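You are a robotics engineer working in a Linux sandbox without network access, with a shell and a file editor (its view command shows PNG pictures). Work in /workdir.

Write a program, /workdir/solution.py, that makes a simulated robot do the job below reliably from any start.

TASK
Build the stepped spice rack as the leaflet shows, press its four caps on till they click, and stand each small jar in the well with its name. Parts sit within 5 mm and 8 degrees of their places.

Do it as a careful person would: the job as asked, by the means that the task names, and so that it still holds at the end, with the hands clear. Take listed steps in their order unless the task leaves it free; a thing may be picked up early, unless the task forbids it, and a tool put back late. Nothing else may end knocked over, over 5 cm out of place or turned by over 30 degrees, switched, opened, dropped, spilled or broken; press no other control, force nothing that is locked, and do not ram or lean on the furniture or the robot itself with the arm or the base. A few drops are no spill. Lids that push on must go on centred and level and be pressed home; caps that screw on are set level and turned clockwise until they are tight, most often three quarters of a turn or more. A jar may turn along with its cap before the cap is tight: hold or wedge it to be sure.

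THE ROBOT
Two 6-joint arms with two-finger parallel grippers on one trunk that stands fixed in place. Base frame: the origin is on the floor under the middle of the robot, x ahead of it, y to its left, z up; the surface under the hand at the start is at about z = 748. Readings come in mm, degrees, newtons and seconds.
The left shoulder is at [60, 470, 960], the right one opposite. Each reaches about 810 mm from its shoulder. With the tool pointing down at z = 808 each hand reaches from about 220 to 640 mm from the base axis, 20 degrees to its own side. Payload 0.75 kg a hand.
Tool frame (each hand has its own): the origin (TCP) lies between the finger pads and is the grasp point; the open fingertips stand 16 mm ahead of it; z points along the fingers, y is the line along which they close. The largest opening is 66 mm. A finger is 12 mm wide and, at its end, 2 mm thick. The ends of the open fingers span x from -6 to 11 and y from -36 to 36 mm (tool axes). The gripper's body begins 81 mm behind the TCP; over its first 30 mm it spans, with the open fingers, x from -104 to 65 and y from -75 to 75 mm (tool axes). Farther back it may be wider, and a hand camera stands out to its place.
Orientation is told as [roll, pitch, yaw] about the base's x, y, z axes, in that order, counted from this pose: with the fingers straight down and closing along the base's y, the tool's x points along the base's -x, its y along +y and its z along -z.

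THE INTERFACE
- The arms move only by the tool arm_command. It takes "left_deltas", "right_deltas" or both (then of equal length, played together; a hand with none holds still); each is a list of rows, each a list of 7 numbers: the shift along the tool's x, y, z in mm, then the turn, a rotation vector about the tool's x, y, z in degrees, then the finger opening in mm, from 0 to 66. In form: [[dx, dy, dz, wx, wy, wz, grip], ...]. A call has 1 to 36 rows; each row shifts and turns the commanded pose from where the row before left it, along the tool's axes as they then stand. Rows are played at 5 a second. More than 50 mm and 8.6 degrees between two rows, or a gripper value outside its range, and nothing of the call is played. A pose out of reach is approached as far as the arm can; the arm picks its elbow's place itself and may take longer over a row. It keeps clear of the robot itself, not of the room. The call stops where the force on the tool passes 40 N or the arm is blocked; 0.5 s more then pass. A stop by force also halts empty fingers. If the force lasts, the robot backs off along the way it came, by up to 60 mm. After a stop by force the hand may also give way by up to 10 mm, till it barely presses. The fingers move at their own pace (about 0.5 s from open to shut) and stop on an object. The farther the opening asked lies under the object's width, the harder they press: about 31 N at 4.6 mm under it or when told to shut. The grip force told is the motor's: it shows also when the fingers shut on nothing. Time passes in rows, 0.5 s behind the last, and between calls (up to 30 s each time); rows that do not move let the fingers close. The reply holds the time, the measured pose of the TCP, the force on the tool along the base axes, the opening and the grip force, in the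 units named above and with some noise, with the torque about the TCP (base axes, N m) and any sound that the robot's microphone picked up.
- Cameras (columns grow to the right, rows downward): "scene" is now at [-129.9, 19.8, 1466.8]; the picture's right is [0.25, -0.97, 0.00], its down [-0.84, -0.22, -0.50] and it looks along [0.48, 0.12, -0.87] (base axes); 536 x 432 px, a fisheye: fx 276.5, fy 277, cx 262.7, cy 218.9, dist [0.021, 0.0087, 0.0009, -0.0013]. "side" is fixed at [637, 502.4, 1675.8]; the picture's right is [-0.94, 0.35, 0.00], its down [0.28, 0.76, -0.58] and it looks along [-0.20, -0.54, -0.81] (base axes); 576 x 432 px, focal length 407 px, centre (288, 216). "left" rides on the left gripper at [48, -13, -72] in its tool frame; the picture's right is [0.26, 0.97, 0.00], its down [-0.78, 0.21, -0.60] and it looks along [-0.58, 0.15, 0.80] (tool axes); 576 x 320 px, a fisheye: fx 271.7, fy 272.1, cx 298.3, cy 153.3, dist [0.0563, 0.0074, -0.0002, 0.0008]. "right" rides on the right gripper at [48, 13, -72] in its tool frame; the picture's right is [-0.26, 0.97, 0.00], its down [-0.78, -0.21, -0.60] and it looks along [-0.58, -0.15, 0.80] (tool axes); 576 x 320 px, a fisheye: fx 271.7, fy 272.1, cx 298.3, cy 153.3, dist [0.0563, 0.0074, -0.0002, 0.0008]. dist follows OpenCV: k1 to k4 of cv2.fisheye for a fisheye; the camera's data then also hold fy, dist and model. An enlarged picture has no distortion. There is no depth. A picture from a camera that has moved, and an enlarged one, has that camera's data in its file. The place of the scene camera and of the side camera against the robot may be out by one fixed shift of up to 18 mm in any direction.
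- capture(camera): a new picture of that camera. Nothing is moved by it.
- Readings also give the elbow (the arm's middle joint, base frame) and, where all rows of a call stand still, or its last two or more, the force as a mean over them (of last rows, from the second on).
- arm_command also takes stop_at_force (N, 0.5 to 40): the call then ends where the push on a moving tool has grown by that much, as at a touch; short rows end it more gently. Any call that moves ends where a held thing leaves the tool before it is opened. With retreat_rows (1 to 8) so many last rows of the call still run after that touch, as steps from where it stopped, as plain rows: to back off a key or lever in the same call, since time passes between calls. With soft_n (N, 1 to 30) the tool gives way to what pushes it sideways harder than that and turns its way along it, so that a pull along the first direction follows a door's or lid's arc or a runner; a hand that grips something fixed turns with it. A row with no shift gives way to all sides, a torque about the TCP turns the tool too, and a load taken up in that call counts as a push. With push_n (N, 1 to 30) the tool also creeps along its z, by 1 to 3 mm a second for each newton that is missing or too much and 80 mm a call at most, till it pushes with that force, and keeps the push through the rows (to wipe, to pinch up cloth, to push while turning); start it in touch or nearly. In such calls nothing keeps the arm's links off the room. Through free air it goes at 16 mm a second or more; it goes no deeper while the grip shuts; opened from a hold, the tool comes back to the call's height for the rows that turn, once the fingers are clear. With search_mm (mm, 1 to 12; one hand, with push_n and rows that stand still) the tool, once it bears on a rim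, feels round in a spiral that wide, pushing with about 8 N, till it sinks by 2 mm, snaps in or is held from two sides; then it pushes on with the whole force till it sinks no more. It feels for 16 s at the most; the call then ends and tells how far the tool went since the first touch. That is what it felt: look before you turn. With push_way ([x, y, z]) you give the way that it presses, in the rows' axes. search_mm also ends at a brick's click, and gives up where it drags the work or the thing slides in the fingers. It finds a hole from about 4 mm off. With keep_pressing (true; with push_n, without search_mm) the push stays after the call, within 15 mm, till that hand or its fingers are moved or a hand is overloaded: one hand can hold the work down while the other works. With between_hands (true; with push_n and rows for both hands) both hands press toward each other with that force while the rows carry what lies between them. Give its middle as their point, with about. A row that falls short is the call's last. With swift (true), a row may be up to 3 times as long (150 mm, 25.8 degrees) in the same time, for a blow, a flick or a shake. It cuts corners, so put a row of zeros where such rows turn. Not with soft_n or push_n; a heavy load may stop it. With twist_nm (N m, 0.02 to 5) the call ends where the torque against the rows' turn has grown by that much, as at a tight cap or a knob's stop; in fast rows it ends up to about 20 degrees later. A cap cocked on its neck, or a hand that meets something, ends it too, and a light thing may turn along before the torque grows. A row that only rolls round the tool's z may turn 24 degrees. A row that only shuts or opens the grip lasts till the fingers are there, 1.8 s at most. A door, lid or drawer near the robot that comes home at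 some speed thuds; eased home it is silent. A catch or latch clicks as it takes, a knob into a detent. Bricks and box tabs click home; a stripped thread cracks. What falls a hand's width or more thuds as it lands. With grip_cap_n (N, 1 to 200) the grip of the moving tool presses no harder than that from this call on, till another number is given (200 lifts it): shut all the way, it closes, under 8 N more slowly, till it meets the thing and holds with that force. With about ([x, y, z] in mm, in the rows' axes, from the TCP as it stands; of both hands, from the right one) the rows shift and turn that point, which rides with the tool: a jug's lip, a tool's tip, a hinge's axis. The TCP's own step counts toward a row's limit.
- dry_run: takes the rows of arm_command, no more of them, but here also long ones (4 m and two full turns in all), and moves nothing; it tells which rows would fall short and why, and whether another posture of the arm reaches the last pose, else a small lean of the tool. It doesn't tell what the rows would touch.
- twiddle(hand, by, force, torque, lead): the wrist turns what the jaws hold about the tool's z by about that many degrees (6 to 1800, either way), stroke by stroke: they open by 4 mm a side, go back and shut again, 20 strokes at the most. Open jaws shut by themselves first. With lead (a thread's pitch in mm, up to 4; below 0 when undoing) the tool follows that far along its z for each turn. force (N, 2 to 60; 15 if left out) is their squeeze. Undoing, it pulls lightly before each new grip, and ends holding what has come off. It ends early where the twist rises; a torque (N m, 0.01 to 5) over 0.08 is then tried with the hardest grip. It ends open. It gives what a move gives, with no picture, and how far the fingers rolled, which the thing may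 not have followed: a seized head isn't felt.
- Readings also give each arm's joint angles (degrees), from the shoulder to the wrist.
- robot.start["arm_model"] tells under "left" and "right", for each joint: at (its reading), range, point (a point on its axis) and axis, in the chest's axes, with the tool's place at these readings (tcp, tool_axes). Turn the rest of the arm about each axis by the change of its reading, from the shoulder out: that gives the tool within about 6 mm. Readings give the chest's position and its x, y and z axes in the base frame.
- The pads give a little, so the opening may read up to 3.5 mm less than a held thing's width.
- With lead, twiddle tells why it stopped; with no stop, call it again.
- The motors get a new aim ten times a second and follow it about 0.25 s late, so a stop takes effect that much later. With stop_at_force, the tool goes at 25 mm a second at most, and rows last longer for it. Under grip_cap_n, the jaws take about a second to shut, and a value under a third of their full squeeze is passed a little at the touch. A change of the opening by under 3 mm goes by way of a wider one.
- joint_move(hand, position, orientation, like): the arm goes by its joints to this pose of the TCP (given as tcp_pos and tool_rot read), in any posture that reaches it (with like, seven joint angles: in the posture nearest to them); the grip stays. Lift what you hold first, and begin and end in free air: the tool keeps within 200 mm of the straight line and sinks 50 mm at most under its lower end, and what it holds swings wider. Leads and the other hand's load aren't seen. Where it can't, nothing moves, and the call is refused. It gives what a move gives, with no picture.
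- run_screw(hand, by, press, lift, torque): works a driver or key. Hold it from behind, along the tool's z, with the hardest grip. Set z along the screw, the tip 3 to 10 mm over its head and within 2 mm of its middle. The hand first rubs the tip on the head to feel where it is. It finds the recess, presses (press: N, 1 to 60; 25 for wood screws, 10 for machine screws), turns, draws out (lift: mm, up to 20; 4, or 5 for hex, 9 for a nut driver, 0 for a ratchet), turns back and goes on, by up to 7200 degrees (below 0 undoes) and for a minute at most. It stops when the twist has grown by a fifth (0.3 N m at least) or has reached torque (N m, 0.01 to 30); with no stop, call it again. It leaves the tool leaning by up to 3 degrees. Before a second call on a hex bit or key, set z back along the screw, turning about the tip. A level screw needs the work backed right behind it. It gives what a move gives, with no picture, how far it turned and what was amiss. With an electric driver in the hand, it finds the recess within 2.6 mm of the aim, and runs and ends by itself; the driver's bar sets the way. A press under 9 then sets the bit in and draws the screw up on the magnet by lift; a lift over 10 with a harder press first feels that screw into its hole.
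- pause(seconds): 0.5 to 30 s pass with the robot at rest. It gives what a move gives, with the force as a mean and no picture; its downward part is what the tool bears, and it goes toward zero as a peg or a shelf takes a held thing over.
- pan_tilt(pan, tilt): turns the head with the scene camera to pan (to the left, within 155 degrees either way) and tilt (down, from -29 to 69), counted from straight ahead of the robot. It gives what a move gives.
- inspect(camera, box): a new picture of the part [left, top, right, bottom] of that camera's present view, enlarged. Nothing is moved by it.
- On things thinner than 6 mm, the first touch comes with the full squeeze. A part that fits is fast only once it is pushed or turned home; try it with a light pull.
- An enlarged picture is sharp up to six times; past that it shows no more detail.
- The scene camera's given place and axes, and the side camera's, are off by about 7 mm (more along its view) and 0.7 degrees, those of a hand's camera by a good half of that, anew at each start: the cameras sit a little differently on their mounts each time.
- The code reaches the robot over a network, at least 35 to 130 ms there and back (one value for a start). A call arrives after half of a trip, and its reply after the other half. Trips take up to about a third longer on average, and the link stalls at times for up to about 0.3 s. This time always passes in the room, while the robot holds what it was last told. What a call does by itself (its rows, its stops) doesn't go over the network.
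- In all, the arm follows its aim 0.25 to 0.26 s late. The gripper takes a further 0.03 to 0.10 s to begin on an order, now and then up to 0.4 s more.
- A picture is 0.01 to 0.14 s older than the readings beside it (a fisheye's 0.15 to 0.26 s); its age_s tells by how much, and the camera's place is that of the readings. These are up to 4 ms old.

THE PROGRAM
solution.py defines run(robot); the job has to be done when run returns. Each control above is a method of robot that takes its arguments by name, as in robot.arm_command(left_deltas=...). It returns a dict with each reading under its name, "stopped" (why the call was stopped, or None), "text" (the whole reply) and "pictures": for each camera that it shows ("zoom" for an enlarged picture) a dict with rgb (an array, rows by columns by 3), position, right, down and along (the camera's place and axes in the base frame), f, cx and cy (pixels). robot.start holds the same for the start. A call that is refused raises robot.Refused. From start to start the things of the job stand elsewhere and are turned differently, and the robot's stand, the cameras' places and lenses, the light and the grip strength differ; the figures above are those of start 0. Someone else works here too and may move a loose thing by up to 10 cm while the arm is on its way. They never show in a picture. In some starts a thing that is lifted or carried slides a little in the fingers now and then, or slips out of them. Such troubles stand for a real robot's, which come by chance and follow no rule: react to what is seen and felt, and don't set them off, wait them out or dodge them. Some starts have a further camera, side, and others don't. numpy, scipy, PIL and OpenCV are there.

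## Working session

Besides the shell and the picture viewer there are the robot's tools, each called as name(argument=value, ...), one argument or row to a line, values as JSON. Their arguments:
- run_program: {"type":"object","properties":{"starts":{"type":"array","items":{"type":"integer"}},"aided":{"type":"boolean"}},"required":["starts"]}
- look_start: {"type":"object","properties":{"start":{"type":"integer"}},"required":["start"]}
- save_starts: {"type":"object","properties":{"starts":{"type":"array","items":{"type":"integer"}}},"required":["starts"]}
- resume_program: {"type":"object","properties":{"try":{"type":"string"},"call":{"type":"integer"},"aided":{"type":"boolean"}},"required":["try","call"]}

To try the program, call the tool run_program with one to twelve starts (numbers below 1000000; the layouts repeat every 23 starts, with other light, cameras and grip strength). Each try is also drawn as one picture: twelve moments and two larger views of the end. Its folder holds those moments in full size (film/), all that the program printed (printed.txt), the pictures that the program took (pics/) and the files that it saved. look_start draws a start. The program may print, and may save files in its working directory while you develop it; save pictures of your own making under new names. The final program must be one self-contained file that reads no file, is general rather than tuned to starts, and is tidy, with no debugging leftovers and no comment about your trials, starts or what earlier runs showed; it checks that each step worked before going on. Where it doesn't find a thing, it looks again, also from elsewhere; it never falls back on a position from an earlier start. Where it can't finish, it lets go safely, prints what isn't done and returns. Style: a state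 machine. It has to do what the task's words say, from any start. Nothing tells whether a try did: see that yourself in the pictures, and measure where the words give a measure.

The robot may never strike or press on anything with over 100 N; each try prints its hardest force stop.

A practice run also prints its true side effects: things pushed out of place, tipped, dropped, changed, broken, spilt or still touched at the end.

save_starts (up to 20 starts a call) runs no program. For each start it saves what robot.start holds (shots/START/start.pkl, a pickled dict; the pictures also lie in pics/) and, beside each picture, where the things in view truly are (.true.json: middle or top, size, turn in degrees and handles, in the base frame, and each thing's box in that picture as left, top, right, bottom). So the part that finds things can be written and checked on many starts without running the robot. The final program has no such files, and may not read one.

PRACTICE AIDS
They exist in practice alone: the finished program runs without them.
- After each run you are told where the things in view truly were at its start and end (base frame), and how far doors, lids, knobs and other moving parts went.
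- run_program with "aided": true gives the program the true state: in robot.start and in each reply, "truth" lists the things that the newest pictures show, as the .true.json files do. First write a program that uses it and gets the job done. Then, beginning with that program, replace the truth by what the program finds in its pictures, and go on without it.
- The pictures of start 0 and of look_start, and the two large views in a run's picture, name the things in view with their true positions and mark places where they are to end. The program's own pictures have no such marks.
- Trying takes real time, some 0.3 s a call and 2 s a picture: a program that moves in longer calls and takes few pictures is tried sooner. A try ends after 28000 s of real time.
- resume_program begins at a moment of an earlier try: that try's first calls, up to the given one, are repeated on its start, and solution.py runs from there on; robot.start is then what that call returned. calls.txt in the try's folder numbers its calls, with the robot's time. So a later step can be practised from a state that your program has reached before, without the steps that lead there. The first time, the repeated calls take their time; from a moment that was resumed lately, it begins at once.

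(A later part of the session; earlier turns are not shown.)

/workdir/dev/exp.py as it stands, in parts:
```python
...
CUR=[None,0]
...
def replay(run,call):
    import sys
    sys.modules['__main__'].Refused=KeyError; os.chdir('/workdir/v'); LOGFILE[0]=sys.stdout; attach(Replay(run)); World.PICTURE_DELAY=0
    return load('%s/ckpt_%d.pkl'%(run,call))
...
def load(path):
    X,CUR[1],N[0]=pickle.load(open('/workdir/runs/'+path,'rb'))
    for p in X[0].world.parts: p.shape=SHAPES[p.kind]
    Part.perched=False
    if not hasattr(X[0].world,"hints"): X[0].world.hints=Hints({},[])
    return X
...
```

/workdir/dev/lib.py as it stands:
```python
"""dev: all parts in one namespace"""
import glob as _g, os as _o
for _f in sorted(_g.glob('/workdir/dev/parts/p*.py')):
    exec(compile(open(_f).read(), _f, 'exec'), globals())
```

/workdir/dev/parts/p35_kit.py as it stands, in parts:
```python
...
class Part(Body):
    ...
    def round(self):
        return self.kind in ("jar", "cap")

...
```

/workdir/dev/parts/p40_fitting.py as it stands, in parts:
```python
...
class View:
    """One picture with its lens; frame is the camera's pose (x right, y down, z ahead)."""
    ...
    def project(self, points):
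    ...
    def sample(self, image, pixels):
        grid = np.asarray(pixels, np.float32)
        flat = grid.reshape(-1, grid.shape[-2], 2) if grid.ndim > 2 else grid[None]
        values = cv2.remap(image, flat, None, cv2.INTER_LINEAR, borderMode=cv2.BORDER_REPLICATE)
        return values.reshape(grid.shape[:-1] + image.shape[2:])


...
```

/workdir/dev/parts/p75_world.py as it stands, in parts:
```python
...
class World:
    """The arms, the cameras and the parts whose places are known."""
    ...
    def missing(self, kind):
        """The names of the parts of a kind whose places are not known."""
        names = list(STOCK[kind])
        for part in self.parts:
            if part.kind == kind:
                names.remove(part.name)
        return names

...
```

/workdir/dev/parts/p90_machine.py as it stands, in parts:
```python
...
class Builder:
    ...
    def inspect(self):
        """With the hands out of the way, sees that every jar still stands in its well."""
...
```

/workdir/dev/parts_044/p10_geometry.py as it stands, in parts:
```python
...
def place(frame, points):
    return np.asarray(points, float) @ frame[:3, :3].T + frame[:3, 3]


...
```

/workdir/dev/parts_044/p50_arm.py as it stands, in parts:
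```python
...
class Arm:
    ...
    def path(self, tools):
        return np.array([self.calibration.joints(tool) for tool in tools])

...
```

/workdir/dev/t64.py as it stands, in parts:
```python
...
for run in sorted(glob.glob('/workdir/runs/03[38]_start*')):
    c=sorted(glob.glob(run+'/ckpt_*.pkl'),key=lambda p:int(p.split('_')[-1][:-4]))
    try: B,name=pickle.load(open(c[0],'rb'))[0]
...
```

```bash
cd /workdir; cat dev/parts/p70_planning.py
```

```text
# ----------------------------------------------------------------------------------------------
# Planning: where there is room, how a part can be held, and by which transfers it gets home
# ----------------------------------------------------------------------------------------------

JOINT_LOW = np.array([-120.0, -70.0, 15.0, -160.0, 8.0, -168.0])
JOINT_HIGH = np.array([150.0, 69.0, 160.0, 160.0, 120.0, 168.0])
HOVER = {"side": 35.0, "shelf": 35.0, "rail": 35.0, "jar": 35.0, "cap": 30.0}
BERTH, RETREAT = 5.0, 125.0
HAND_POINTS = np.vstack([box_points(low, high, 22.0) for low, high in HAND_BOXES])


def strain(q):
    """How awkward a posture is: 0 is easy, 3 is barely usable, infinite is out of reach."""
    spare = np.minimum(q - JOINT_LOW, JOINT_HIGH - q)
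    cost = (np.maximum(1.0 - spare / (25.0, 20.0, 30.0, 30.0, 22.0, 20.0), 0.0) ** 2).sum(axis=-1)
    return np.where((spare > 0.0).all(axis=-1), 6.0 * cost, np.inf)


def body_points(shape, pitch=8.0):
    """Points on the solids of a shape."""
    points = [box_points(low, high, pitch) for low, high in shape.boxes]
    return np.vstack(points + shape.corners())


def surroundings(shape, frame, margin):
    """The room around a shape at a pose, as a thing to keep clear of."""
    low, high = shape.bounds()
    return Part("room", frame, shape=Shape().box(low - margin, high + margin))


class Terrain:
    """The height of whatever stands on the bench, for keeping the hand clear of it."""

    STEP, LOW, HIGH = 2.0, np.array([60.0, -800.0]), np.array([1100.0, 800.0])

    def __init__(self, parts, floor=TABLE_TOP, berth=0.0):
        """Loose parts count as wider by the berth."""
        self.height = np.full(self.cells(self.HIGH), floor, np.float32)
        around = berth * np.array([about_z(angle)[:, 0] for angle in range(0, 360, 45)])[:, None]
        solids = [np.vstack(place(part.frame, corners) + around * part.loose)
                  for part in parts for corners in part.shape.corners()]
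        for corners in sorted(solids, key=lambda points: points[:, 2].max()):
            outline = cv2.convexHull(self.cells(corners)[:, ::-1].astype(np.int32))
            cv2.fillConvexPoly(self.height, outline, max(float(corners[:, 2].max()), floor))
        self.widened = {}

    def cells(self, points):
        return np.rint((points[..., :2] - self.LOW) / self.STEP).astype(int)

    def level(self, points, margin):
        """The greatest height within a margin around each point."""
        if margin not in self.widened:
            size = 2 * round(margin / self.STEP) + 1
            brush = cv2.getStructuringElement(cv2.MORPH_ELLIPSE, (size, size))
            self.widened[margin] = cv2.dilate(self.height, brush)
        cells = np.clip(self.cells(points), 0, np.array(self.height.shape) - 1)
        return self.widened[margin][cells[..., 0], cells[..., 1]]

    def gap(self, frames, points, margin):
        """For each frame, the least height of its points over the things within a margin."""
        world = points @ frames[:, :3, :3].transpose(0, 2, 1) + frames[:, None, :3, 3]
        return (world[..., 2] - self.level(world, margin)).min(axis=1)

    def finger_gap(self, tools, opening, margin):
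        depths = (0, 5, 10, 16, 23, 31, 40, 50, 62, 76, 92)
        return self.gap(tools, finger_points(opening, depths, 4).reshape(-1, 3), margin)

    def opening(self, tool, width):
        """The widest of a few openings around a width at which the fingers touch nothing."""
        for spare, margin in ((16.0, 6.0), (12.0, 4.0), (9.0, 2.0), (7.0, 0.0)):
            if self.finger_gap(tool[None], min(width + spare, FULL_OPENING), margin)[0] > -0.5:
                return min(width + spare, FULL_OPENING)
        return width + 5.0

    def arm_gap(self, arm, q, tools, margin):
        """As gap, for the gripper's body and the forearm."""
        wrists = tools[:, :3, 3] - WRIST_TO_TCP * tools[:, :3, 2]
        forearm = np.linspace(wrists, arm.linkage.elbow(q), 7)
        below = forearm[..., 2] - LINK_RADIUS - self.level(forearm, LINK_RADIUS)
        return np.minimum(self.gap(tools, HAND_POINTS, margin), below.min(axis=0))


class Grasp:
    """The tool's pose in a part's frame, the width between the fingers, and how poor it is."""

    def __init__(self, tool, width, cost):
        self.tool, self.width, self.cost = tool, width, cost

    @classmethod
    def at(cls, point, axes, depth, width, cost):
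        """The grasp whose fingertips reach a depth beyond a point."""
        return cls(pose(point, axes) @ pose(depth * UP - FINGERTIP), width, cost)


def grasps_for(kind):
    """All ways to hold a part; the fingers always close across its own vertical."""
    found = []
    for tilt in [*range(-30, 61, 10)] + [64] * (kind == "jar"):
        lean, dip = (tilt / 45.0) ** 2 + (tilt < 0) * 0.8, 5.7 * abs(math.sin(math.radians(tilt)))
        if kind == "side":
            holds = ((15, 42, 0.0), (38, 50, 0.6), (-2, 56, 1.2), (63, 70, 2.0))
            found += [Grasp.at((x, 0, z), tool_axes(heading, tilt), 0.0, 10.0, lean + cost)
                      for heading in (0, 180) for x, z, cost in holds]
        elif kind == "shelf":
            found += [Grasp.at((0, y, 1.5 + dip), tool_axes(heading, tilt), 0.0, 56.0,
                               lean + (y / 75.0) ** 2 + (y / 62.0) ** 6)
                      for heading in (-90, 90) for y in range(-80, 81, 20)]
        elif kind == "rail":
            found += [Grasp.at((0, end * y, 4.0 + dip), tool_axes(heading, tilt), 0.0, 10.0,
                               lean + ((y - 70.0) / 20.0) ** 2)
                      for heading in (-90, 90) for end in (-1, 1) for y in (60, 75, 90, 100)]
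        elif kind == "jar":
            found.append(Grasp.at((0, 0, 62), tool_axes(0, tilt), 6.0, 2 * JAR_RADIUS, lean))
        else:
            found += [Grasp.at((x, 0, 10.5 + abs(x) / 2), tool_axes(0, tilt), 5.0, 2 * CAP_RADIUS,
                               lean + abs(x)) for x in (0, -3, 3)]
    for tilt in (*range(-150, -29, 15), *range(30, 151, 15)):
        if kind == "jar":
            found.append(Grasp.at((0, 0, 42), tool_axes(0, tilt), 8.0, 2 * JAR_RADIUS, 1.5))
        elif kind == "cap":
            found += [Grasp.at((0, 0, z), tool_axes(0, tilt), 3.0, 2 * CAP_RADIUS, cost)
                      for z, cost in [(8.5, 2.0)] + [(3.5, 5.0)] * (abs(tilt) > 130)]
    return [grasp for grasp in found
            if SHAPES[kind].distance(place(grasp.tool, HAND_POINTS)).min() > 9.0]


def rescues(roll, holds):
    """Ways to take a fallen part by its edges; each hold is a point, a heading and a width."""
    return [Grasp.at(point + (tilt**2 / 400.0 - 3.0) * face @ UP,
                     face @ tool_axes(heading + half_turn, tilt), 0.0, width, (tilt / 25.0) ** 2)
            for point, heading, width in holds for face in (rotation(roll), rotation(roll).T)
            for half_turn in (0, 180) for tilt in (-15, 0, 15, 30)]


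def undersides(kind):
    """Ways to take a part that lies upside down, so far aslant that the wrist can turn it over."""
    return [Grasp(upended(kind) @ grasp.tool, grasp.width, -6.0 * grasp.tool[2, 2])
            for grasp in GRASPS[kind] if grasp.tool[2, 2] > -0.8]


GRASPS = {kind: grasps_for(kind) for kind in HOVER}
RESCUES = {"side": rescues((90, 0, 0), [((-62, 0, 15), 0, 30.0), ((63.5, 0, 98), 90, 23.0)]),
           "rail": rescues((0, 90, 0), [((0, y, 10), 90, 20.0) for y in (-80, -50, 50, 80)])
           + undersides("rail")}
TOUCHES = [Grasp.at(-np.clip(tilt / 3, -5, 5) * tool_axes(0, tilt)[:, 0], tool_axes(0, tilt), 0.0,
                    0.0, (tilt / 30.0) ** 2) for tilt in range(-30, 51, 10)]
SHOVES = [Grasp.at((0, 0, 0), tool_axes(0, tilt), 0.0, FULL_OPENING - 4.0, 0.0)
          for tilt in (45, 55)]
SYMMETRIES = {kind: np.array([flat_pose(0, 0, 0, turn) for turn in range(0, 360, step)])
              for kind, step in (("side", 360), ("shelf", 360), ("rail", 180), ("jar", 10),
                                 ("cap", 15))}


def grasps_of(part):
    return (RESCUES if part.fallen else GRASPS)[part.kind]


class Transfer:
    """One arm takes a part at one pose and puts it down at another."""

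    def __init__(self, arm, grasp, start, end, final, cost):
        self.arm, self.grasp, self.start, self.end = arm, grasp, start, end
        self.final, self.cost = final, cost


class Planner:
    """Finds the cheapest chain of transfers for one part, by way of free places on the bench."""

    TRANSFER, CARE, HOPE, LONGEST = 5.0, 2.0, 0.6, 4

    def __init__(self, arms, part, others, grasps=None, berth=0.0):
        self.arms, self.part, self.others = arms, part, others
        self.board = next(other for other in others if other.kind == "board")
        self.terrain = Terrain(others, berth=berth)
        self.grasps = grasps or grasps_of(part)

    def rate(self, arm, frame):
        """The cost of holding the part at this pose: a row for each symmetry, a column a grasp."""
        kind = self.part.kind
        tools = (frame @ SYMMETRIES[kind])[:, None] @ np.array([g.tool for g in self.grasps])
        cost = np.full(tools.shape[:2], np.inf)
        usable = (tools[..., 2, 2] < -0.42) & (np.abs(tools[..., 2, 1]) < 0.3)
        tools = tools[usable]
        q = arm.calibration.rough_joints(tools)
        raised = arm.calibration.rough_joints(pose(HOVER[kind] * UP) @ tools)
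        costs = strain(q) + 0.25 * strain(raised) + 4.0 * tools[:, 2, 1] ** 2
        usable[usable] = reached = np.isfinite(costs)
        tools, q, costs = tools[reached], q[reached], costs[reached]
        if len(tools):
            opening, terrain = self.grasps[0].width + 4.0, self.terrain
            costs[terrain.finger_gap(tools, opening, 0.0) < -0.5] = np.inf
            costs[terrain.arm_gap(arm, q, tools, 8.0) < 4.0] = np.inf
            for margin in (2.0, 4.0, 8.0):
                costs += 3.0 / margin * (terrain.finger_gap(tools, opening, margin) < -0.5)
            sight = np.linspace(arm.calibration.mount[:3, 3], FINGERTIP, 13)[:-2]
            costs += 3.0 * (kind == "cap") * (terrain.gap(tools, sight, 2.0) < 0.0)
            costs += 3.0 * self.grazes(arm, frame, tools, opening)
            cost[usable] = costs + 1.0 * (terrain.arm_gap(arm, q, tools, 18.0) < 10.0)
        return cost

    def grazes(self, arm, frame, tools, opening):
        """Which holds bring the part or the fingers near something, where they rise aslant."""
        found, points = np.zeros(len(tools), bool), body_points(self.part.shape, 14.0)
        for rise in (60.0, 90.0, 120.0):
            lifts = np.tile(np.eye(4), (len(tools), 1, 1))
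            lifts[:, :3, 3] = arm.lifts(tools, rise)
            aslant = np.linalg.norm(lifts[:, :2, 3], axis=1) > 3.0
            if aslant.any():
                lifts = lifts[aslant]
                found[aslant] |= self.terrain.gap(lifts @ frame, points, 12.0) < 5.0
                found[aslant] |= self.terrain.finger_gap(lifts @ tools[aslant], opening, 8.0) < 5.0
        return found

    def easiest(self, frames):
        """The easiest way to have a hand on the part at one of these poses, or None."""
        best = None
        own = np.array([grasp.cost for grasp in self.grasps])
        for (rank, frame), arm in itertools.product(enumerate(frames), self.arms):
            if best and best.cost < 0.02 * rank:
                break
            costs = self.rate(arm, frame) + own + 0.02 * rank
            spin, grasp = np.unravel_index(costs.argmin(), costs.shape)
            if costs.min() < (best.cost if best else np.inf):
                spun = frame @ SYMMETRIES[self.part.kind][spin]
                best = Transfer(arm, self.grasps[grasp], spun, spun, False, costs.min())
        return best

    def free_places(self, reserved=()):
        """Poses in which the part would rest on the board or the table with room around it."""
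        kind = self.part.kind
        rests = [flat_pose(0, 0, 0, yaw) for yaw in ([0] if self.part.round else range(0, 360, 30))]
        pitch = 25.0 if self.part.round else 40.0
        if self.part.round and not self.part.upright:
            low, high = self.part.shape.bounds()
            lying = pose((-high[2] / 2, 0, high[0]), rotation((0, 90, 0)))
            rests += [flat_pose(0, 0, 0, yaw) @ lying for yaw in range(0, 360, 45)]
            pitch = 55.0
        ticks = [np.arange(*ends, pitch) for ends in zip(TABLE_LOW + 25.0, TABLE_HIGH - 25.0)]
        spots = place(self.board.frame, [(x, y, 0.0) for x, y in itertools.product(*ticks)])
        spots[:, 2] = level_under(self.board, spots)
        frames = np.array([shifted(rest, spot) for spot in spots for rest in rests])
        points = body_points(self.part.shape, 12.0)
        world = points @ frames[:, :3, :3].transpose(0, 2, 1) + frames[:, None, :3, 3]
        floor = world[..., 2].min(axis=1, keepdims=True)
        local = place(inverse(self.board.frame), world)[..., :2]
        free = ((local > TABLE_LOW + 10.0) & (local < TABLE_HIGH - 10.0)).all(axis=(1, 2))
        free &= (Terrain([*self.others, *reserved]).level(world, 8.0) < floor + 2.5).all(axis=1)
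        borne = level_under(self.board, world) > floor - 2.5
        free &= borne.mean(axis=1) > (0.99 if kind != "shelf" else 0.8)
        return list(frames[free])

    def put_down(self, known):
        """A transfer to a known or a near place, which ends before the fingers touch down."""
        grasp = self.grasps[0]
        tips = place(grasp.tool, finger_points(grasp.width, (0.0, 16.0), 4).reshape(-1, 3))
        places = known + sorted(self.free_places(),
                                key=lambda frame: length(frame[:3, 3] - self.part.position))
        lowest = [place(frame, tips)[:, 2].min() - level_under(self.board, frame[:3, 3])
                  for frame in places]
        return self.easiest([shifted(frame, max(1.0 - height, 0.0) * UP)
                             for frame, height in zip(places, lowest)])

    def route(self, goal=None, reserved=()):
        """Transfers to the goal, or without one to any free place; None if there are none.

        For a fallen part only the taking up is planned, as it has to change hands first.
        """
        if self.part.fallen:
            hold = self.easiest([self.part.frame])
            return hold and [hold]
        places = [self.part.frame] + ([goal] if goal is not None else [])
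        rated = {}
        if goal is not None:
            direct = self.cheapest(places, rated, True)
            if direct and direct[0].cost < 2 * self.TRANSFER + 3.0:
                return direct
        places += self.free_places(reserved)
        return self.cheapest(places, rated, goal is not None) if len(places) > 1 else None

    def cheapest(self, places, rated, to_goal):
        """Shortest paths over hoped-for costs, which are worked out as paths come to use them."""
        own = np.array([grasp.cost for grasp in self.grasps])
        spots = np.array([place(frame, self.part.shape.middle) for frame in places])
        costs = np.empty((len(self.arms), len(places), len(own)))
        for hand, arm in enumerate(self.arms):
            away = np.linalg.norm(spots - arm.linkage.shoulder, axis=1)
            hope = self.HOPE + np.maximum(away - 560.0, 0.0) / 60.0
            costs[hand] = np.where(away > 900.0, np.inf, hope)[:, None]
        ends = [1] if to_goal else range(1, len(places))
        detour = np.linalg.norm(spots[:, None] - spots[:1 + to_goal], axis=2).sum(axis=1) / 400.0
        detour[:1 + to_goal] = 0.0
        known, wanted = set(), set(itertools.product(range(len(self.arms)), (0, ends[0])))
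        while True:
            for hand, spot in wanted:
                if (hand, spot) not in rated:
                    care = self.CARE if to_goal and spot == 1 else 1.0
                    rated[hand, spot] = care * self.rate(self.arms[hand], places[spot])
                costs[hand, spot] = rated[hand, spot].min(axis=0)
            best = np.r_[0.0, np.full(len(places) - 1, np.inf)]
            legs, finishes = [], []
            for _ in range(self.LONGEST):
                taken = best[:, None] + costs
                holding = taken.min(axis=1) + own + self.TRANSFER
                put = (holding[:, None] + costs).transpose(1, 0, 2).reshape(len(places), -1)
                legs.append((taken.argmin(axis=1), put.argmin(axis=1)))
                best = put.min(axis=1) + detour
                finishes.append(best[ends])
            count, end = np.unravel_index(np.argmin(finishes), np.shape(finishes))
            total, spot, steps = finishes[count][end], ends[end], []
            if not np.isfinite(total):
                return None
            for sources, choices in legs[count::-1]:
                hand, grasp = divmod(choices[spot], len(own))
                steps.insert(0, (hand, grasp, sources[hand, grasp], spot))
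                spot = sources[hand, grasp]
            known.update(wanted)
            wanted = {(hand, spot) for hand, _, *stops in steps for spot in stops} - known
            if not wanted:
                break
        symmetries = SYMMETRIES[self.part.kind]
        return [Transfer(self.arms[hand], self.grasps[grasp],
                         *(places[spot] @ symmetries[rated[hand, spot][:, grasp].argmin()]
                           for spot in (start, end)), to_goal and end == 1, total)
                for hand, grasp, start, end in steps]
```

```bash
cd /workdir; cat dev/parts/p35_kit.py
```

```text
# ----------------------------------------------------------------------------------------------
# The kit. Each part's origin is the middle of its underside. In the finished rack x runs from
# the front to the back and y to the left.
# ----------------------------------------------------------------------------------------------

TABLE_TOP, BOARD_TOP = 748.0, 760.0
BOARD_HALF = np.array([169.7, 429.5])
HOLDERS = ((-105.0, 90.0), (-105.0, -90.0))
PLINTH_HEIGHT, GROOVE_DEPTH = 20.0, 12.0
SIDE_Y = 145.0
LOW_PEG, HIGH_PEG = (-42.4, 30.0), (21.0, 78.0)
PEG_HEIGHT = 24.0
SHELF_THICKNESS, WELL_DEPTH, WELL_PITCH = 14.0, 7.0, 51.0
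RAIL_SEAT = (63.5, 105.0)
JAR_RADIUS, JAR_HEIGHT = 20.0, 70.0
CAP_RADIUS, CAP_HEIGHT = 9.0, 17.0
WEIGHTS = {"side": 0.7, "shelf": 1.3, "rail": 0.3, "jar": 0.7, "cap": 0.0}


def plinth_shape():
    shape = Shape().box((-88, -162, 0), (88, 162, PLINTH_HEIGHT))
    for y in (SIDE_Y, -SIDE_Y):
        shape.loop([(x, y + across, PLINTH_HEIGHT) for x, across in
                    ((-75.6, -5.5), (75.6, -5.5), (75.6, 5.5), (-75.6, 5.5))])
    return shape


def side_shape():
    low, high = LOW_PEG[1], HIGH_PEG[1]
    shape = Shape().prism([(-75, 0), (75, 0), (75, 125), (69, 125), (69, 115), (58, 115), (58, 125),
                           (52, 125), (52, high), (-10, high), (-10, low), (-75, low)], -5, 5)
    for front, back, top in ((-75, 75, low), (-10, 75, high), (52, 75, 115), (52, 58, 125),
                             (69, 75, 125)):
        shape.box((front, -5, 0), (back, 5, top), outlined=False)
    for x, z in (LOW_PEG, HIGH_PEG):
        shape.drum(x, 0, 4.0, z, z + PEG_HEIGHT - 0.5).ring(x, 0, z + PEG_HEIGHT - 0.2, 3.5)
        shape.lathe(x, 0, [(4.0, z), (4.0, z + PEG_HEIGHT - 1.0)])
    return shape


def shelf_shape():
    shape = Shape().box((-28, -156, 0), (28, 156, SHELF_THICKNESS))
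    for well in range(-2, 3):
        shape.ring(0, well * WELL_PITCH, SHELF_THICKNESS, 21.0)
    for y in (SIDE_Y, -SIDE_Y):
        shape.ring(0, y, SHELF_THICKNESS, 4.5)
    return shape


def rail_shape(notches_only=False):
    inner, outer = SIDE_Y - 5.8, SIDE_Y + 5.8
    shape = Shape()
    for near, far, bottom in ((-158, 158, 10), (-inner, inner, 0), (outer, 158, 0),
                              (-158, -outer, 0)):
        shape.box((-5, near, bottom), (5, far, 20), outlined=False)
    half = [(inner, 0), (inner, 10), (outer, 10), (outer, 0), (158, 0), (158, 20)]
    profile = half + [(-y, z) for y, z in reversed(half)]
    for x in (-5, 5):
        shape.loop([(x, y, z) for y, z in profile])
    shape.lines += [(np.array([-5.0, y, z]), np.array([5.0, y, z])) for y, z in profile]
    if notches_only:
        shape.lines = [(start, end) for start, end in shape.lines
                       if abs(abs(start[1] + end[1]) / 2 - SIDE_Y) < 6.0]
    return shape


def jar_shape():
    spice, filling, lid, top = 18.3, 46.5, 56.2, 70.6
    shape = Shape().drum(0, 0, spice, 0, top).drum(0, 0, JAR_RADIUS, lid, top - 1.0)
    for z, radius in ((top, 19.0), (top, 17.5), (lid, JAR_RADIUS), (filling, spice), (3.0, spice)):
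        shape.ring(0, 0, z, radius)
    shape.lathe(0, 0, [(spice, 3.0), (spice, filling)])
    return shape.lathe(0, 0, [(JAR_RADIUS, lid), (JAR_RADIUS, top - 1.0), (19.0, top)])


def cap_shape():
    shoulder, crown, foot, bore = 12.3, 6.05, 8.8, 4.5
    shape = Shape().drum(0, 0, CAP_RADIUS, 0, shoulder).drum(0, 0, crown, 0, CAP_HEIGHT)
    shape.ring(0, 0, CAP_HEIGHT, crown).ring(0, 0, 0, foot).ring(0, 0, 0, bore)
    return shape.lathe(0, 0, [(foot, 0), (CAP_RADIUS, shoulder), (crown, CAP_HEIGHT)])


def board_shape():
    """The work board, from the middle of its top, with the two holders for the sides."""
    shape = Shape().box((*-BOARD_HALF, TABLE_TOP - BOARD_TOP), (*BOARD_HALF, 0))
    for x, y in HOLDERS:
        for near in (-16.0, 5.6):
            shape.box((x + near, y - 30, 0), (x + near + 10.4, y + 30, 13))
    return shape


def leaflet_shape():
    """The leaflet on its easel, from the middle of its lower edge."""
    half, depth, height = 212.0, 140.0, 275.0
    shape = Shape().line((0, -half, 3), (0, half, 3))
    for y in (half, -half):
        shape.line((0, y, 3), (depth / 3, y, height / 3 + 2))
    for step in np.arange(8) / 8:
        shape.box((depth * step + 2, -half, 0), (depth + 20, half, height * step + 3), False)
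    return shape


SHAPES = {"plinth": plinth_shape(), "side": side_shape(), "shelf": shelf_shape(),
          "rail": rail_shape(), "jar": jar_shape(), "cap": cap_shape(), "board": board_shape(),
          "leaflet": leaflet_shape()}
NOTCHES = rail_shape(notches_only=True)


def upended(kind):
    """The half turn about its length that lays a part upside down."""
    return pose(2.0 * SHAPES[kind].middle, FINGERS_DOWN)


class Part(Body):
    """A thing of the job.

    Once it is mounted, seated is its pose in the plinth's frame. It is perched if it has fallen
    onto something other than the board or the table.
    """

    def __init__(self, kind, frame, name="", shape=None, perched=False):
        super().__init__(shape or SHAPES[kind], frame, name or kind)
        self.kind, self.perched = kind, perched
        self.seated = None

    @property
    def mounted(self):
        return self.seated is not None

    @property
    def loose(self):
        return self.kind in WEIGHTS and not self.mounted

    @property
    def round(self):
        return self.kind in ("jar", "cap")

    @property
    def middle(self):
        return place(self.frame, self.shape.middle)

    @property
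    def lowest(self):
        return place(self.frame, np.vstack(self.shape.corners()))[:, 2].min()

    @property
    def upright(self):
        return lean_of(self.frame) < 30.0

    @property
    def fallen(self):
        """Whether it lies in such a way that one hand cannot set it up again."""
        across = {"side": 1, "rail": 0}.get(self.kind)
        return across is not None and (lean_of(self.frame) > 55.0
                                       or abs(self.frame[2, across]) > 0.28)

    @property
    def tumbled(self):
        """Whether it is a large part that lies as it fell."""
        return self.fallen or (self.perched and not self.round)

    def overlaps(self, other):
        """Whether the two reach well into each other."""
        low, high = self.shape.bounds()
        points = np.vstack([box_points(low + 4.0, high - 4.0, 5.0), self.shape.middle])
        points = points[self.shape.distance(points) < -3.0]
        points = place(inverse(other.frame) @ self.frame, points)
        return other.kind != "board" and bool((other.shape.distance(points) < -1.0).any())

    def doubt(self, shift, turn, frame=None):
        """The spread of the pose, about a frame or else in world axes about the part's middle."""
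        frame = pose(self.middle) if frame is None else frame
        scatter = own_spread(frame, shift, turn)
        if self.round:
            scatter[3:] -= np.outer(self.frame[:3, 2], self.frame[:3, 2]) @ scatter[3:]
        return [self], np.where(np.abs(scatter) > 1e-6, scatter, 0.0), frame[:3, 3]

    def lookalikes(self):
        """Poses that look much like the present one: those of a rail moved lengthwise."""
        return [self.frame @ pose((0, way, 0)) for way in (-8.0, -4.0, 4.0, 8.0)
                if self.kind == "rail"]

    def resting_doubt(self, scale=1.0):
        """The doubt about a loose part that has not been seen from nearby."""
        if self.tumbled or self.perched:
            return self.doubt(4.0 * scale, (4.0 if self.perched else 2.5) * scale)
        if self.round:
            return self.doubt((3.0, 3.0, 0.7), (0.0, 0.0, 5.0))
        spreads = {"rail": ((2.5, 6.0, 0.7), (0.5, 0.0, 1.5)),
                   "shelf": ((3.0, 3.0, 1.5), (0.5, 3.0, 1.5)),
                   "side": ((3.0, 3.0, 0.7), (2.0, 0.5, 1.5))}
        return self.doubt(*scale * np.array(spreads[self.kind]), self.frame)
```

```bash
cd /workdir/dev; cat exp.py | head -120; cat parts/p40_fitting.py | sed -n 1,110p
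```

```text
"""dev helpers for experiments"""
from viz import *
import lib,time,os
START=int(os.getcwd().split('start')[-1]) if 'start' in os.getcwd() else 0
if 'start' in os.getcwd(): LOGFILE[0]=open('log.txt','w')
def truth(r):
    t=r.get('truth') or []; return t['things'] if isinstance(t,dict) else t
N=[0]
def shown(self,fit):
    N[0]+=1; cv2.imwrite('fit%03d.jpg'%N[0],np.hstack([np.pad(i,((0,(536 if len(fit.views)>1 else len(i))-len(i)),(0,0),(0,0))) for i in [draw(v,fit.bodies) for v in fit.views]]))
    f=lambda t:'('+' '.join('%.1f'%x for x in t).replace('-0.0','0').replace('0.0','0')+')'
    log('   look %d sup %.2f %d'%(N[0],*fit.support()),*['| cam '+f(u.twist) if isinstance(u.members[0],View) else '| %s %.2f %d w%.2f %s'%(u.members[0].name,*fit.support(*u.members),fit.weakest(u),f(u.twist)) for u in fit.unknowns if len(u.members)>1 or not isinstance(u.members[0],View)])
World.shown=shown
def rel(A,B):
    D=inverse(A)@B; return np.r_[D[:3,3],rotation_vector(D[:3,:3])]
CUR=[None,0]
class Replay:
    '''offline robot: plays back the replies of a run (or only its pictures)'''
    Refused=KeyError
    def __init__(s,run):
        s.dir='/workdir/runs/'+run; s.R={}; s.start=None
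        import glob
        ns=[int(l.split()[0]) for l in open(s.dir+'/calls.txt') if 'capture' in l or 'inspect' in l]
        ps=sorted(glob.glob(s.dir+'/pics/*.png'),key=lambda p:int(p.split('/')[-1].split('_')[0])); s.P=dict(zip(ns[::-1],ps[::-1]))
        try:
            o=open(s.dir+'/replies.pkl','rb')
            while True: n,k,kw,r=pickle.load(o); s.R[n]=k,r
        except (EOFError,FileNotFoundError): pass
    def __getattr__(s,k):
        import glob,json
        def f(**kw):
            n=CUR[1]; k0,r=s.R.get(n,(k,{'text':'','pictures':{}}))
            assert k0==k,(n,k0,k)
            for p in [s.P[n]] if n in s.P else []:
                c=p[:-4].split('_')[-1]
                if c not in r['pictures']:
                    j=json.load(open(p[:-4]+'.json')); r['pictures'][c]=j
                r['pictures'][c]['rgb']=cv2.imread(p)[:,:,::-1]
            return r
        return f
def replay(run,call):
    import sys
    sys.modules['__main__'].Refused=KeyError; os.chdir('/workdir/v'); LOGFILE[0]=sys.stdout; attach(Replay(run)); World.PICTURE_DELAY=0
    return load('%s/ckpt_%d.pkl'%(run,call))
class Proxy:
    def __getattr__(s,k):
        if k.startswith('__'): raise AttributeError(k)
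        v=getattr(CUR[0],k)
        if k in('start','Refused'): return v
        def f(*a,**kw):
            CUR[1]+=1; r=v(*a,**kw)
            if not isinstance(CUR[0],Replay):
                with open('replies.pkl','ab') as o: pickle.dump((CUR[1],k,kw,{**r,'pictures':{c:{a:b for a,b in p.items() if a!='rgb'} for c,p in r.get('pictures',{}).items()}}),o)
            if r.get('stopped'): log('   STOP',k,r['stopped'])
            for line in r['text'].split('\n'):
                if 'sound' in line.lower() or 'heard' in line.lower(): log('   TEXT',line[:200])
            return r
        return f
def attach(robot): CUR[0]=robot; return Proxy()
def save(X,tag,quiet=False): pickle.dump((X,CUR[1],N[0]),open('ckpt_%s.pkl'%tag,'wb'))
def load(path):
    X,CUR[1],N[0]=pickle.load(open('/workdir/runs/'+path,'rb'))
    for p in X[0].world.parts: p.shape=SHAPES[p.kind]
    Part.perched=False
    if not hasattr(X[0].world,"hints"): X[0].world.hints=Hints({},[])
    return X
def _gs(self):
    d=dict(self.__dict__); d.pop('tone',None); d.pop('reply',None); return d
def _ss(self,d):
    self.__dict__.update(d); self.tone=cv2.GaussianBlur(self.rgb.astype(np.float32)+24.0,(0,0),0.7)
View.__getstate__=_gs; View.__setstate__=_ss
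T0=time.time()
def checkpoint(self,state):
    state=getattr(state,"func",state)
    t=self.world.arms[0].reply.get('time_s',0),self.world.arms[1].reply.get('time_s',0)
    if state.__name__ in ('choose','recover','search'):
        save((self,state.__name__),str(CUR[1]),quiet=True)
    log('[%s call %d t %.0f cpu %.0f real %.0f]'%(state.__name__,CUR[1],max(t),time.process_time(),time.time()-T0))
    if STOP[0] and STOP[0](self,state.__name__): raise SystemExit
STOP=[None]
Builder.checkpoint=checkpoint
def go(robot,ckpt=None,stop=None):
    robot=attach(robot); cv2.setNumThreads(1); STOP[0]=stop
    if ckpt:
        B,name=load(ckpt); B.tries.clear()
    else: B,name=Builder(robot),'survey'
    try: B.run(getattr(B,name))
    except SystemExit: pass
    except Exception:
        import traceback; log(traceback.format_exc()); print(traceback.format_exc()[-300:])
# ----------------------------------------------------------------------------------------------
# Pictures, and the fitting of known outlines to the edges in them
# ----------------------------------------------------------------------------------------------

class View:
    """One picture with its lens; frame is the camera's pose (x right, y down, z ahead)."""

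    def __init__(self, picture, frame=None):
        self.rgb = np.ascontiguousarray(picture["rgb"][:, :, :3])
        self.height, self.width = self.rgb.shape[:2]
        self.focal = np.array([picture["f"], picture.get("fy", picture["f"])], float)
        self.centre = np.array([picture["cx"], picture["cy"]], float)
        self.fisheye = picture["dist"] if picture.get("model") == "fisheye" else None
        if self.fisheye is None:
            self.centre -= 0.5
        axes = np.array([picture["right"], picture["down"], picture["along"]], float).T
        left, _, right = np.linalg.svd(axes)
        self.told = pose(picture["position"], left @ right)
        self.frame = self.told if frame is None else frame
        self.tone = cv2.GaussianBlur(self.rgb.astype(np.float32) + 24.0, (0, 0), 0.7)
        self.screens = []

    @property
    def position(self):
        return self.frame[:3, 3]

    def project(self, points):
        local = (np.asarray(points, float) - self.position) @ self.frame[:3, :3]
        if self.fisheye is None:
            flat = local[..., :2] / np.maximum(local[..., 2:], 1e-3)
        else:
            radius = np.maximum(np.linalg.norm(local[..., :2], axis=-1, keepdims=True), 1e-9)
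            angle = np.arctan2(radius, local[..., 2:])
            bent = angle * np.polyval([*self.fisheye[::-1], 1.0], angle**2)
            flat = local[..., :2] * bent / radius
        return flat * self.focal + self.centre

    def inside(self, pixels, border=3.0):
        return ((pixels[..., 0] > border) & (pixels[..., 0] < self.width - 1 - border)
                & (pixels[..., 1] > border) & (pixels[..., 1] < self.height - 1 - border))

    def sees(self, points, bodies, margin=-0.25):
        """Which points are in the picture and hidden by no body."""
        seen = self.inside(self.project(points))
        for body, grown in [(b, margin) for b in bodies] + self.screens:
            if seen.any():
                into = inverse(body.frame)
                seen[seen] = ~body.shape.blocks(place(into, self.position),
                                                place(into, points[seen]), grown)
        return seen

    def sample(self, image, pixels):
        grid = np.asarray(pixels, np.float32)
        flat = grid.reshape(-1, grid.shape[-2], 2) if grid.ndim > 2 else grid[None]
        values = cv2.remap(image, flat, None, cv2.INTER_LINEAR, borderMode=cv2.BORDER_REPLICATE)
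        return values.reshape(grid.shape[:-1] + image.shape[2:])


def spread(shift=0.0, turn=0.0):
    """Six standard deviations as a matrix that maps unit normal numbers to a twist."""
    return np.diag(np.r_[np.broadcast_to(shift, 3), np.broadcast_to(turn, 3)].astype(float))


def own_spread(frame, shift=0.0, turn=0.0):
    """As spread, along the frame's own axes."""
    return np.kron(np.eye(2), frame[:3, :3]) @ spread(shift, turn)


class Unknown:
    """One rigid displacement to be found, shared by some bodies or views."""

    def __init__(self, members, scatter, centre=None):
        self.members = members if isinstance(members, list) else [members]
        self.scatter = scatter[:, np.abs(scatter).max(axis=0) > 0.0]
        self.centre = self.members[0].position.copy() if centre is None else np.array(centre)
        self.twist = np.zeros(6)
        self.covariance = self.scatter @ self.scatter.T


class Fit:
    """Moves bodies and cameras until the bodies' outlines lie on edges in the pictures."""

    PITCH = 14.0
    NEAREST = 45.0
    EDGE_CONTRAST = 0.03
    EDGE_NOISE = 0.6

    def __init__(self, views, bodies, unknowns, screens=()):
        self.views, self.bodies, self.unknowns = views, bodies, unknowns
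        self.screens = list(bodies) + list(screens)
        self.origin = {m: m.frame for u in unknowns for m in u.members}
        stops = np.cumsum([0] + [u.scatter.shape[1] for u in unknowns])
        self.slots = [slice(a, b) for a, b in zip(stops, stops[1:])]
        self.state = np.zeros(stops[-1])
        self.covariance = np.eye(stops[-1])
        self.owner, self.matched = np.zeros(0, int), np.zeros(0, bool)
        self.random = np.random.default_rng(0)

    def apply(self, state):
        self.state = state
        for member, frame in self.origin.items():
            member.frame = frame
        for unknown, slot in zip(self.unknowns, self.slots):
            unknown.twist = unknown.scatter @ state[slot]
            for member in unknown.members:
                member.frame = nudged(member.frame, unknown.twist, unknown.centre)

    def probes(self, view):
        """Visible outline pieces: pixel, half length, normal, slope by state, and body."""
        points, halves, owner = [], [], []
```

```bash
cd /workdir/dev; sed -n 110,296p parts/p40_fitting.py; grep -a -n "^\[search\|^\[recover\|^\[lose" ../runs/044_start125/log.txt | head
```

```text
        points, halves, owner = [], [], []
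        for index, body in enumerate(self.bodies):
            eye = place(inverse(body.frame), view.position)
            local, half = body.shape.outline(eye, view.focal[0], self.PITCH)
            points.append(place(body.frame, local))
            halves.append(half @ body.frame[:3, :3].T)
            owner.append(np.full(len(local), index))
        points, halves, owner = np.vstack(points), np.vstack(halves), np.concatenate(owner)
        keep = view.inside(view.project(points))
        keep &= np.linalg.norm(points - view.position, axis=1) > self.NEAREST
        points, halves, owner = points[keep], halves[keep], owner[keep]
        ends = np.vstack([points - halves, points + halves])
        ends += 1.2 * unit(view.position - ends)
        keep = view.sees(ends, self.screens).reshape(2, -1).all(axis=0)
        points, halves, owner = points[keep], halves[keep], owner[keep]
        pixels = view.project(points)
        along = view.project(points + halves) - pixels
        normal = unit(along[:, ::-1] * (1.0, -1.0))
        gain = np.stack([((view.project(points + step) - pixels) * normal).sum(axis=1) * 100.0
                         for step in np.eye(3) * 0.01], axis=1)
        slope = np.zeros((len(points), len(self.state)))
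        for unknown, slot in zip(self.unknowns, self.slots):
            share = np.array([b in unknown.members for b in self.bodies], float)[owner]
            share -= view in unknown.members
            lever = np.radians(np.cross(points - unknown.centre - unknown.twist[:3], gain))
            slope[:, slot] = share[:, None] * (np.c_[gain, lever] @ unknown.scatter)
        keep = np.linalg.norm(along, axis=1) > 0.7
        return pixels[keep], along[keep], normal[keep], slope[keep], owner[keep]

    def measure(self, reach=None):
        """Edge strength across every visible piece of outline, up to reach pixels away."""
        found = [(view, *self.probes(view)) for view in self.views]
        slope = np.vstack([f[4] for f in found])
        self.owner = np.concatenate([f[5] for f in found])
        self.matched = np.zeros(len(slope), bool)
        if len(slope) < 6:
            return None, None
        if reach is None:
            reach = int(np.clip(2.8 * np.percentile(np.linalg.norm(slope, axis=1), 85), 6, 110))
        across = np.arange(-reach - 1.0, reach + 2.0)[None, None, :, None]
        lengthwise = np.linspace(-1.0, 1.0, 7)[None, :, None, None]
        strengths = []
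        for view, pixels, along, normal, _, _ in found:
            if len(pixels):
                grid = (pixels[:, None, None] + lengthwise * along[:, None, None]
                        + across * normal[:, None, None])
                profile = view.sample(view.tone, grid).mean(axis=1)
                window = np.ones((1, 7))
                level = np.sqrt(cv2.dilate(profile, window) * cv2.erode(profile, window))[:, 1:-1]
                step = np.sqrt((((profile[:, 2:] - profile[:, :-2]) / level / 2) ** 2).mean(axis=2))
                strengths.append(step * view.inside(grid[:, 3, 1:-1], 1.0))
        return slope, np.vstack(strengths)

    def peaks(self, strength):
        """Merit of each local maximum of edge strength (else zero) and its exact offset."""
        before, here, after = strength[:, :-2], strength[:, 1:-1], strength[:, 2:]
        sharp = here - 0.7 * cv2.blur(strength, (9, 1))[:, 1:-1]
        merit = np.where((here >= before) & (here > after) & (sharp > 0.002),
                         sharp / (np.abs(sharp) + self.EDGE_CONTRAST / 3), 0.0)
        shift = 0.5 * (before - after) / np.minimum(before - 2 * here + after, -1e-9)
        middle = (merit.shape[1] - 1) // 2
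        return merit, np.arange(-middle, middle + 1) + np.clip(shift, -0.5, 0.5)

    def search(self, starts):
        """Wide search: many trial displacements, each drawn onto ever nearer edges."""
        slope, strength = self.measure()
        if slope is None:
            return
        merit, offset = self.peaks(strength)
        rows, middle = np.arange(len(slope)), (merit.shape[1] - 1) // 2
        gap = np.arange(-middle, middle + 1)[:, None] - np.arange(-middle, middle + 1)
        trials = np.vstack([np.zeros((1, len(self.state))),
                            self.random.normal(0.0, 1.1, (starts, len(self.state))) - self.state])
        first = min(max(middle / 6.0, 1.5), 9.0)
        for width, survivors in zip(np.geomspace(first, 1.0, 5), (120, 60, 30, 12, 1)):
            bell = np.exp(-0.5 * (gap / width) ** 2)
            mass = merit**2 @ bell
            pull = (merit**2 * offset) @ bell / np.maximum(mass, 1e-9)
            value = mass / (0.35 + mass)
            for refine in range(4):
                moved = trials @ slope.T
                at = np.clip(np.rint(moved).astype(int) + middle, 0, 2 * middle)
                weight = value[rows, at] * (np.abs(moved) <= middle)
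                score = weight.sum(axis=1) - 0.5 * ((trials + self.state) ** 2).sum(axis=1)
                keep = np.argsort(-score)[:survivors if refine == 3 else 200]
                trials, moved, at, weight = trials[keep], moved[keep], at[keep], weight[keep]
                if refine < 3:
                    weight = weight / width**2
                    normal = np.einsum("tp,pi,pj->tij", weight, slope, slope, optimize=True)
                    push = (weight * (pull[rows, at] - moved)) @ slope - trials - self.state
                    normal += np.eye(len(self.state))
                    trials = trials + 1.5 * np.linalg.solve(normal, push[..., None])[..., 0]
        self.apply(self.state + trials[0])

    def polish(self, widths):
        """Weighted least squares on the nearest edges."""
        slope, strength = self.measure(6)
        if slope is None:
            return
        merit, offset = self.peaks(strength)
        rows, change = np.arange(len(slope)), np.zeros(len(self.state))
        for width in widths:
            miss = offset - (slope @ change)[:, None]
            worth = merit * np.exp(-0.5 * (miss / width) ** 2)
            best = worth.argmax(axis=1)
            miss, weight = miss[rows, best], worth[rows, best] / self.EDGE_NOISE**2
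            normal = (slope.T * weight) @ slope + np.eye(len(change))
            change += np.linalg.solve(normal, slope.T @ (weight * miss) - self.state - change)
        self.matched = (np.abs(miss) < 1.2) & (merit[rows, best] > 0.3)
        self.slope, self.covariance = slope, np.linalg.inv(normal)
        self.apply(self.state + change)

    def run(self, starts=1500, rounds=1):
        """Fits from the given poses, and again from random ones while the fit is poor."""
        best = None
        for number in range(rounds):
            if number:
                self.apply(self.random.normal(0.0, 0.8, len(self.state)))
            if starts:
                self.search(starts)
            self.polish((2.5, 2.0, 1.5, 1.2))
            if best is None or self.evidence() > best[0]:
                best = self.evidence(), self.state
            if self.support()[0] > 0.72:
                break
        self.apply(best[1])
        self.polish((1.2, 1.0, 0.9))
        for unknown, slot in zip(self.unknowns, self.slots):
            unknown.covariance = unknown.scatter @ self.covariance[slot, slot] @ unknown.scatter.T
        return self

    def drop(self, unknown):
        """Takes one displacement back."""
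        state = self.state.copy()
        state[self.slots[self.unknowns.index(unknown)]] = 0.0
        self.apply(state)

    def support(self, *members):
        """The share of the visible outline that lies on edges, and how many pieces do."""
        chosen = self.matched[np.array([body in members or not members
                                        for body in self.bodies])[self.owner]]
        return (float(chosen.mean()) if len(chosen) else 0.0), int(chosen.sum())

    def weakest(self, unknown):
        """The support among those pieces that tell most about the least supported displacement."""
        if not self.matched.any():
            return 0.0
        slope = self.slope[:, self.slots[self.unknowns.index(unknown)]]
        told, borne = slope.T @ slope, slope[self.matched].T @ slope[self.matched]
        prior = np.eye(len(told))
        return float(np.linalg.eigvals(np.linalg.solve(told + prior, borne + prior)).real.min())

    def hides(self, body):
        """Whether too little of a body is in view to tell anything about it."""
        return (self.owner == self.bodies.index(body)).sum() < 10

    def bears_out(self, unknown):
        share, count = self.support(*unknown.members)
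        return share > 0.5 and count >= 6 and self.weakest(unknown) > 0.2

    def merit(self, unknown):
        """Ranks rival poses of some bodies."""
        share, count = self.support(*unknown.members)
        return share * count / (count + 1.0) + 0.5 * self.weakest(unknown)

    def better_pose(self, unknown, frames):
        """The pose, fitted from one of these, that suits a body clearly better than its own."""
        body = unknown.members[0]
        own, others = body.frame, [other for other in self.screens if other is not body]
        best, borne = (self.merit(unknown) + 0.1, None), self.support(body)[1]
        log("      own %.2f" % best[0], "%.2f %d w%.2f" % (*self.support(body), self.weakest(unknown)))
        for frame in frames:
            body.frame = frame
            rival = Unknown(body, unknown.scatter, unknown.centre)
            fit = Fit(self.views, [body], [rival], others).run(200)
            log("      rival %.2f" % fit.merit(rival), "%.2f %d w%.2f" % (*fit.support(), fit.weakest(rival)), twist_between(own, body.frame).round(1).tolist()) if fit.merit(rival) > best[0] - 0.2 else 0  # DEV
            merit = fit.merit(rival) * min(0.1 + fit.support()[1] / max(borne, 1), 1.0)
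            if merit > best[0] and fit.support()[1] >= 6:
                best = merit, body.frame
        body.frame = own
        return best[1]

    def evidence(self):
        """Ranks rival fits of the same pictures."""
        return self.matched.sum() - 0.5 * len(self.matched) - 0.2 * self.state @ self.state


351:[lose call 276 t 550 cpu 81 real 815]
352:[search call 276 t 550 cpu 81 real 815]
418:[recover call 335 t 636 cpu 91 real 917]
419:[search call 338 t 639 cpu 91 real 918]
544:[recover call 536 t 866 cpu 114 real 1233]
664:[recover call 706 t 1062 cpu 130 real 1529]
```

```bash
cd /workdir/dev; cat > t72.py <<'EOF'
"""rail ends in head tiles: upright (surveys) and upside down (125)"""
from exp import *
import re,sys,glob
World.shown=lambda s,f:None
items=[]
for d in sorted(glob.glob('/workdir/runs/0[34][348]_start*')):
    cs=sorted(int(p.split('_')[-1][:-4]) for p in glob.glob(d+'/ckpt_*.pkl'))
    if cs and cs[0]<80 and os.path.exists(d+'/replies.pkl') and glob.glob(d+'/pics/*.png'): items.append((d.split('/')[-1],cs[0],0))
items.append(('044_start125',349,338))
out=[];data=[]
for run,call,lo in items:
    try: B,name=replay(run,call)
    except Exception as e: print(run,e); continue
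    LOGFILE[0]=None; W=B.world; R=CUR[0]
    if W.missing('rail'): continue
    ns=[k for k in sorted(R.R) if lo<k<=call and R.R[k][0]=='inspect'][:10]
    views=[]
    for n in ns:
        CUR[1]=n; v=View(R.inspect()['pictures']['zoom']); v.frame=W.head.correction@v.told; views.append(v)
    rail=W.one('rail'); crops=[]; vs=[]
    for y in (SIDE_Y,-SIDE_Y):
        p=place(rail.frame,(0,y,10)); v=min(views,key=lambda v:np.abs(v.project(p)-(v.width/2,v.height/2)).max())
        c=v.project(p); crops.append(cv2.resize(cv2.getRectSubPix(v.rgb,(80,64),tuple(map(float,c))),None,fx=1.8,fy=1.8)); vs.append(v)
    im=np.hstack(crops); cv2.putText(im,run[-3:],(2,12),0,0.45,(255,255,0),1); out.append(im)
    data.append((run,call,rail,W.parts,vs))
pickle.dump(data,open('/workdir/v/rails.pkl','wb'))
while len(out)%5: out.append(out[0]*0)
cv2.imwrite('/workdir/v/railends.png',np.vstack([np.hstack(out[i:i+5]) for i in range(0,len(out),5)])[:,:,::-1])
EOF
time python t72.py
```

```text
real	0m5.353s
user	0m4.248s
sys	0m0.441s
```

View /workdir/v/railends.png

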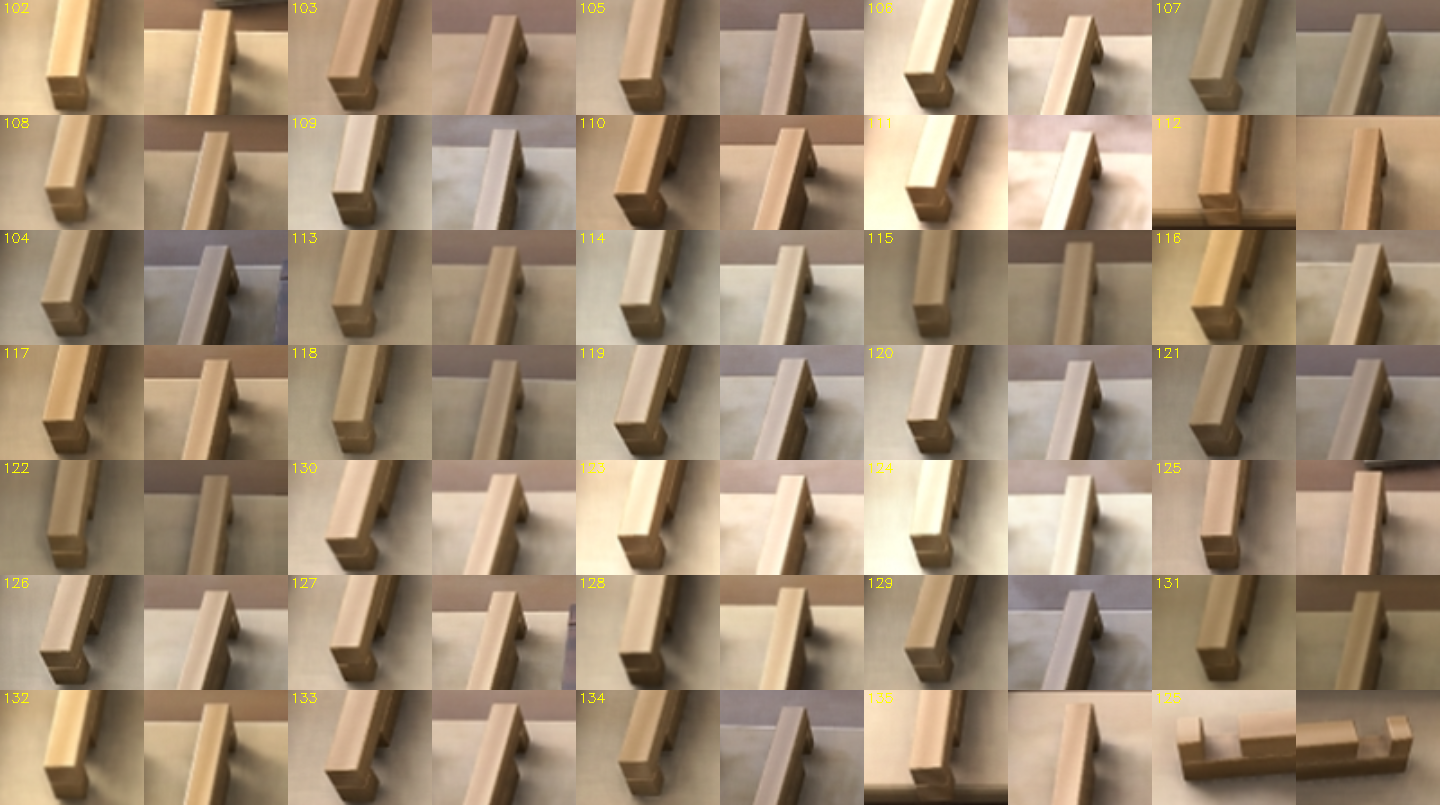

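```bash
cd /workdir/dev; cat > t73.py <<'EOF'
from exp import *
import sys
sys.modules['__main__'].Refused=KeyError
for run,call,rail,parts,vs in pickle.load(open('/workdir/v/rails.pkl','rb')):
    r=[]
    for end,v in zip((1,-1),vs):
        pts=place(rail.frame,[(0,end*y,20) for y in np.arange(SIDE_Y-14,SIDE_Y+8,0.5)])
        t=np.log(v.sample(v.tone,v.project(pts)))
        r.append(np.abs(t[4:]-t[:-4]).max())
    print(run[-3:],call,np.round(r,3),end=' | ')
EOF
python t73.py
```

```text
102 48 [0.02 0.01] | 103 47 [0.02 0.01] | 105 47 [0.01 0.01] | 106 42 [0.01 0.01] | 107 49 [0.02 0.01] | 108 42 [0.01 0.01] | 109 47 [0.01 0.01] | 110 65 [0.02 0.01] | 111 40 [0.01 0.01] | 112 48 [0.01 0.02] | 104 40 [0.02 0.01] | 113 48 [0.02 0.01] | 114 48 [0.01 0.01] | 115 46 [0.02 0.01] | 116 45 [0.02 0.01] | 117 49 [0.02 0.01] | 118 49 [0.02 0.01] | 119 46 [0.01 0.01] | 120 49 [0.01 0.01] | 121 45 [0.02 0.01] | 122 43 [0.01 0.01] | 130 45 [0.01 0.01] | 123 49 [0.01 0.01] | 124 48 [0.01 0.01] | 125 45 [0.01 0.01] | 126 44 [0.02 0.01] | 127 41 [0.02 0.01] | 128 48 [0.01 0.01] | 129 43 [0.01 0.01] | 131 42 [0.01 0.01] | 132 47 [0.01 0.01] | 133 49 [0.01 0.01] | 134 50 [0.01 0.01] | 135 47 [0.01 0.01] | 125 349 [0.53 0.34] | 
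```

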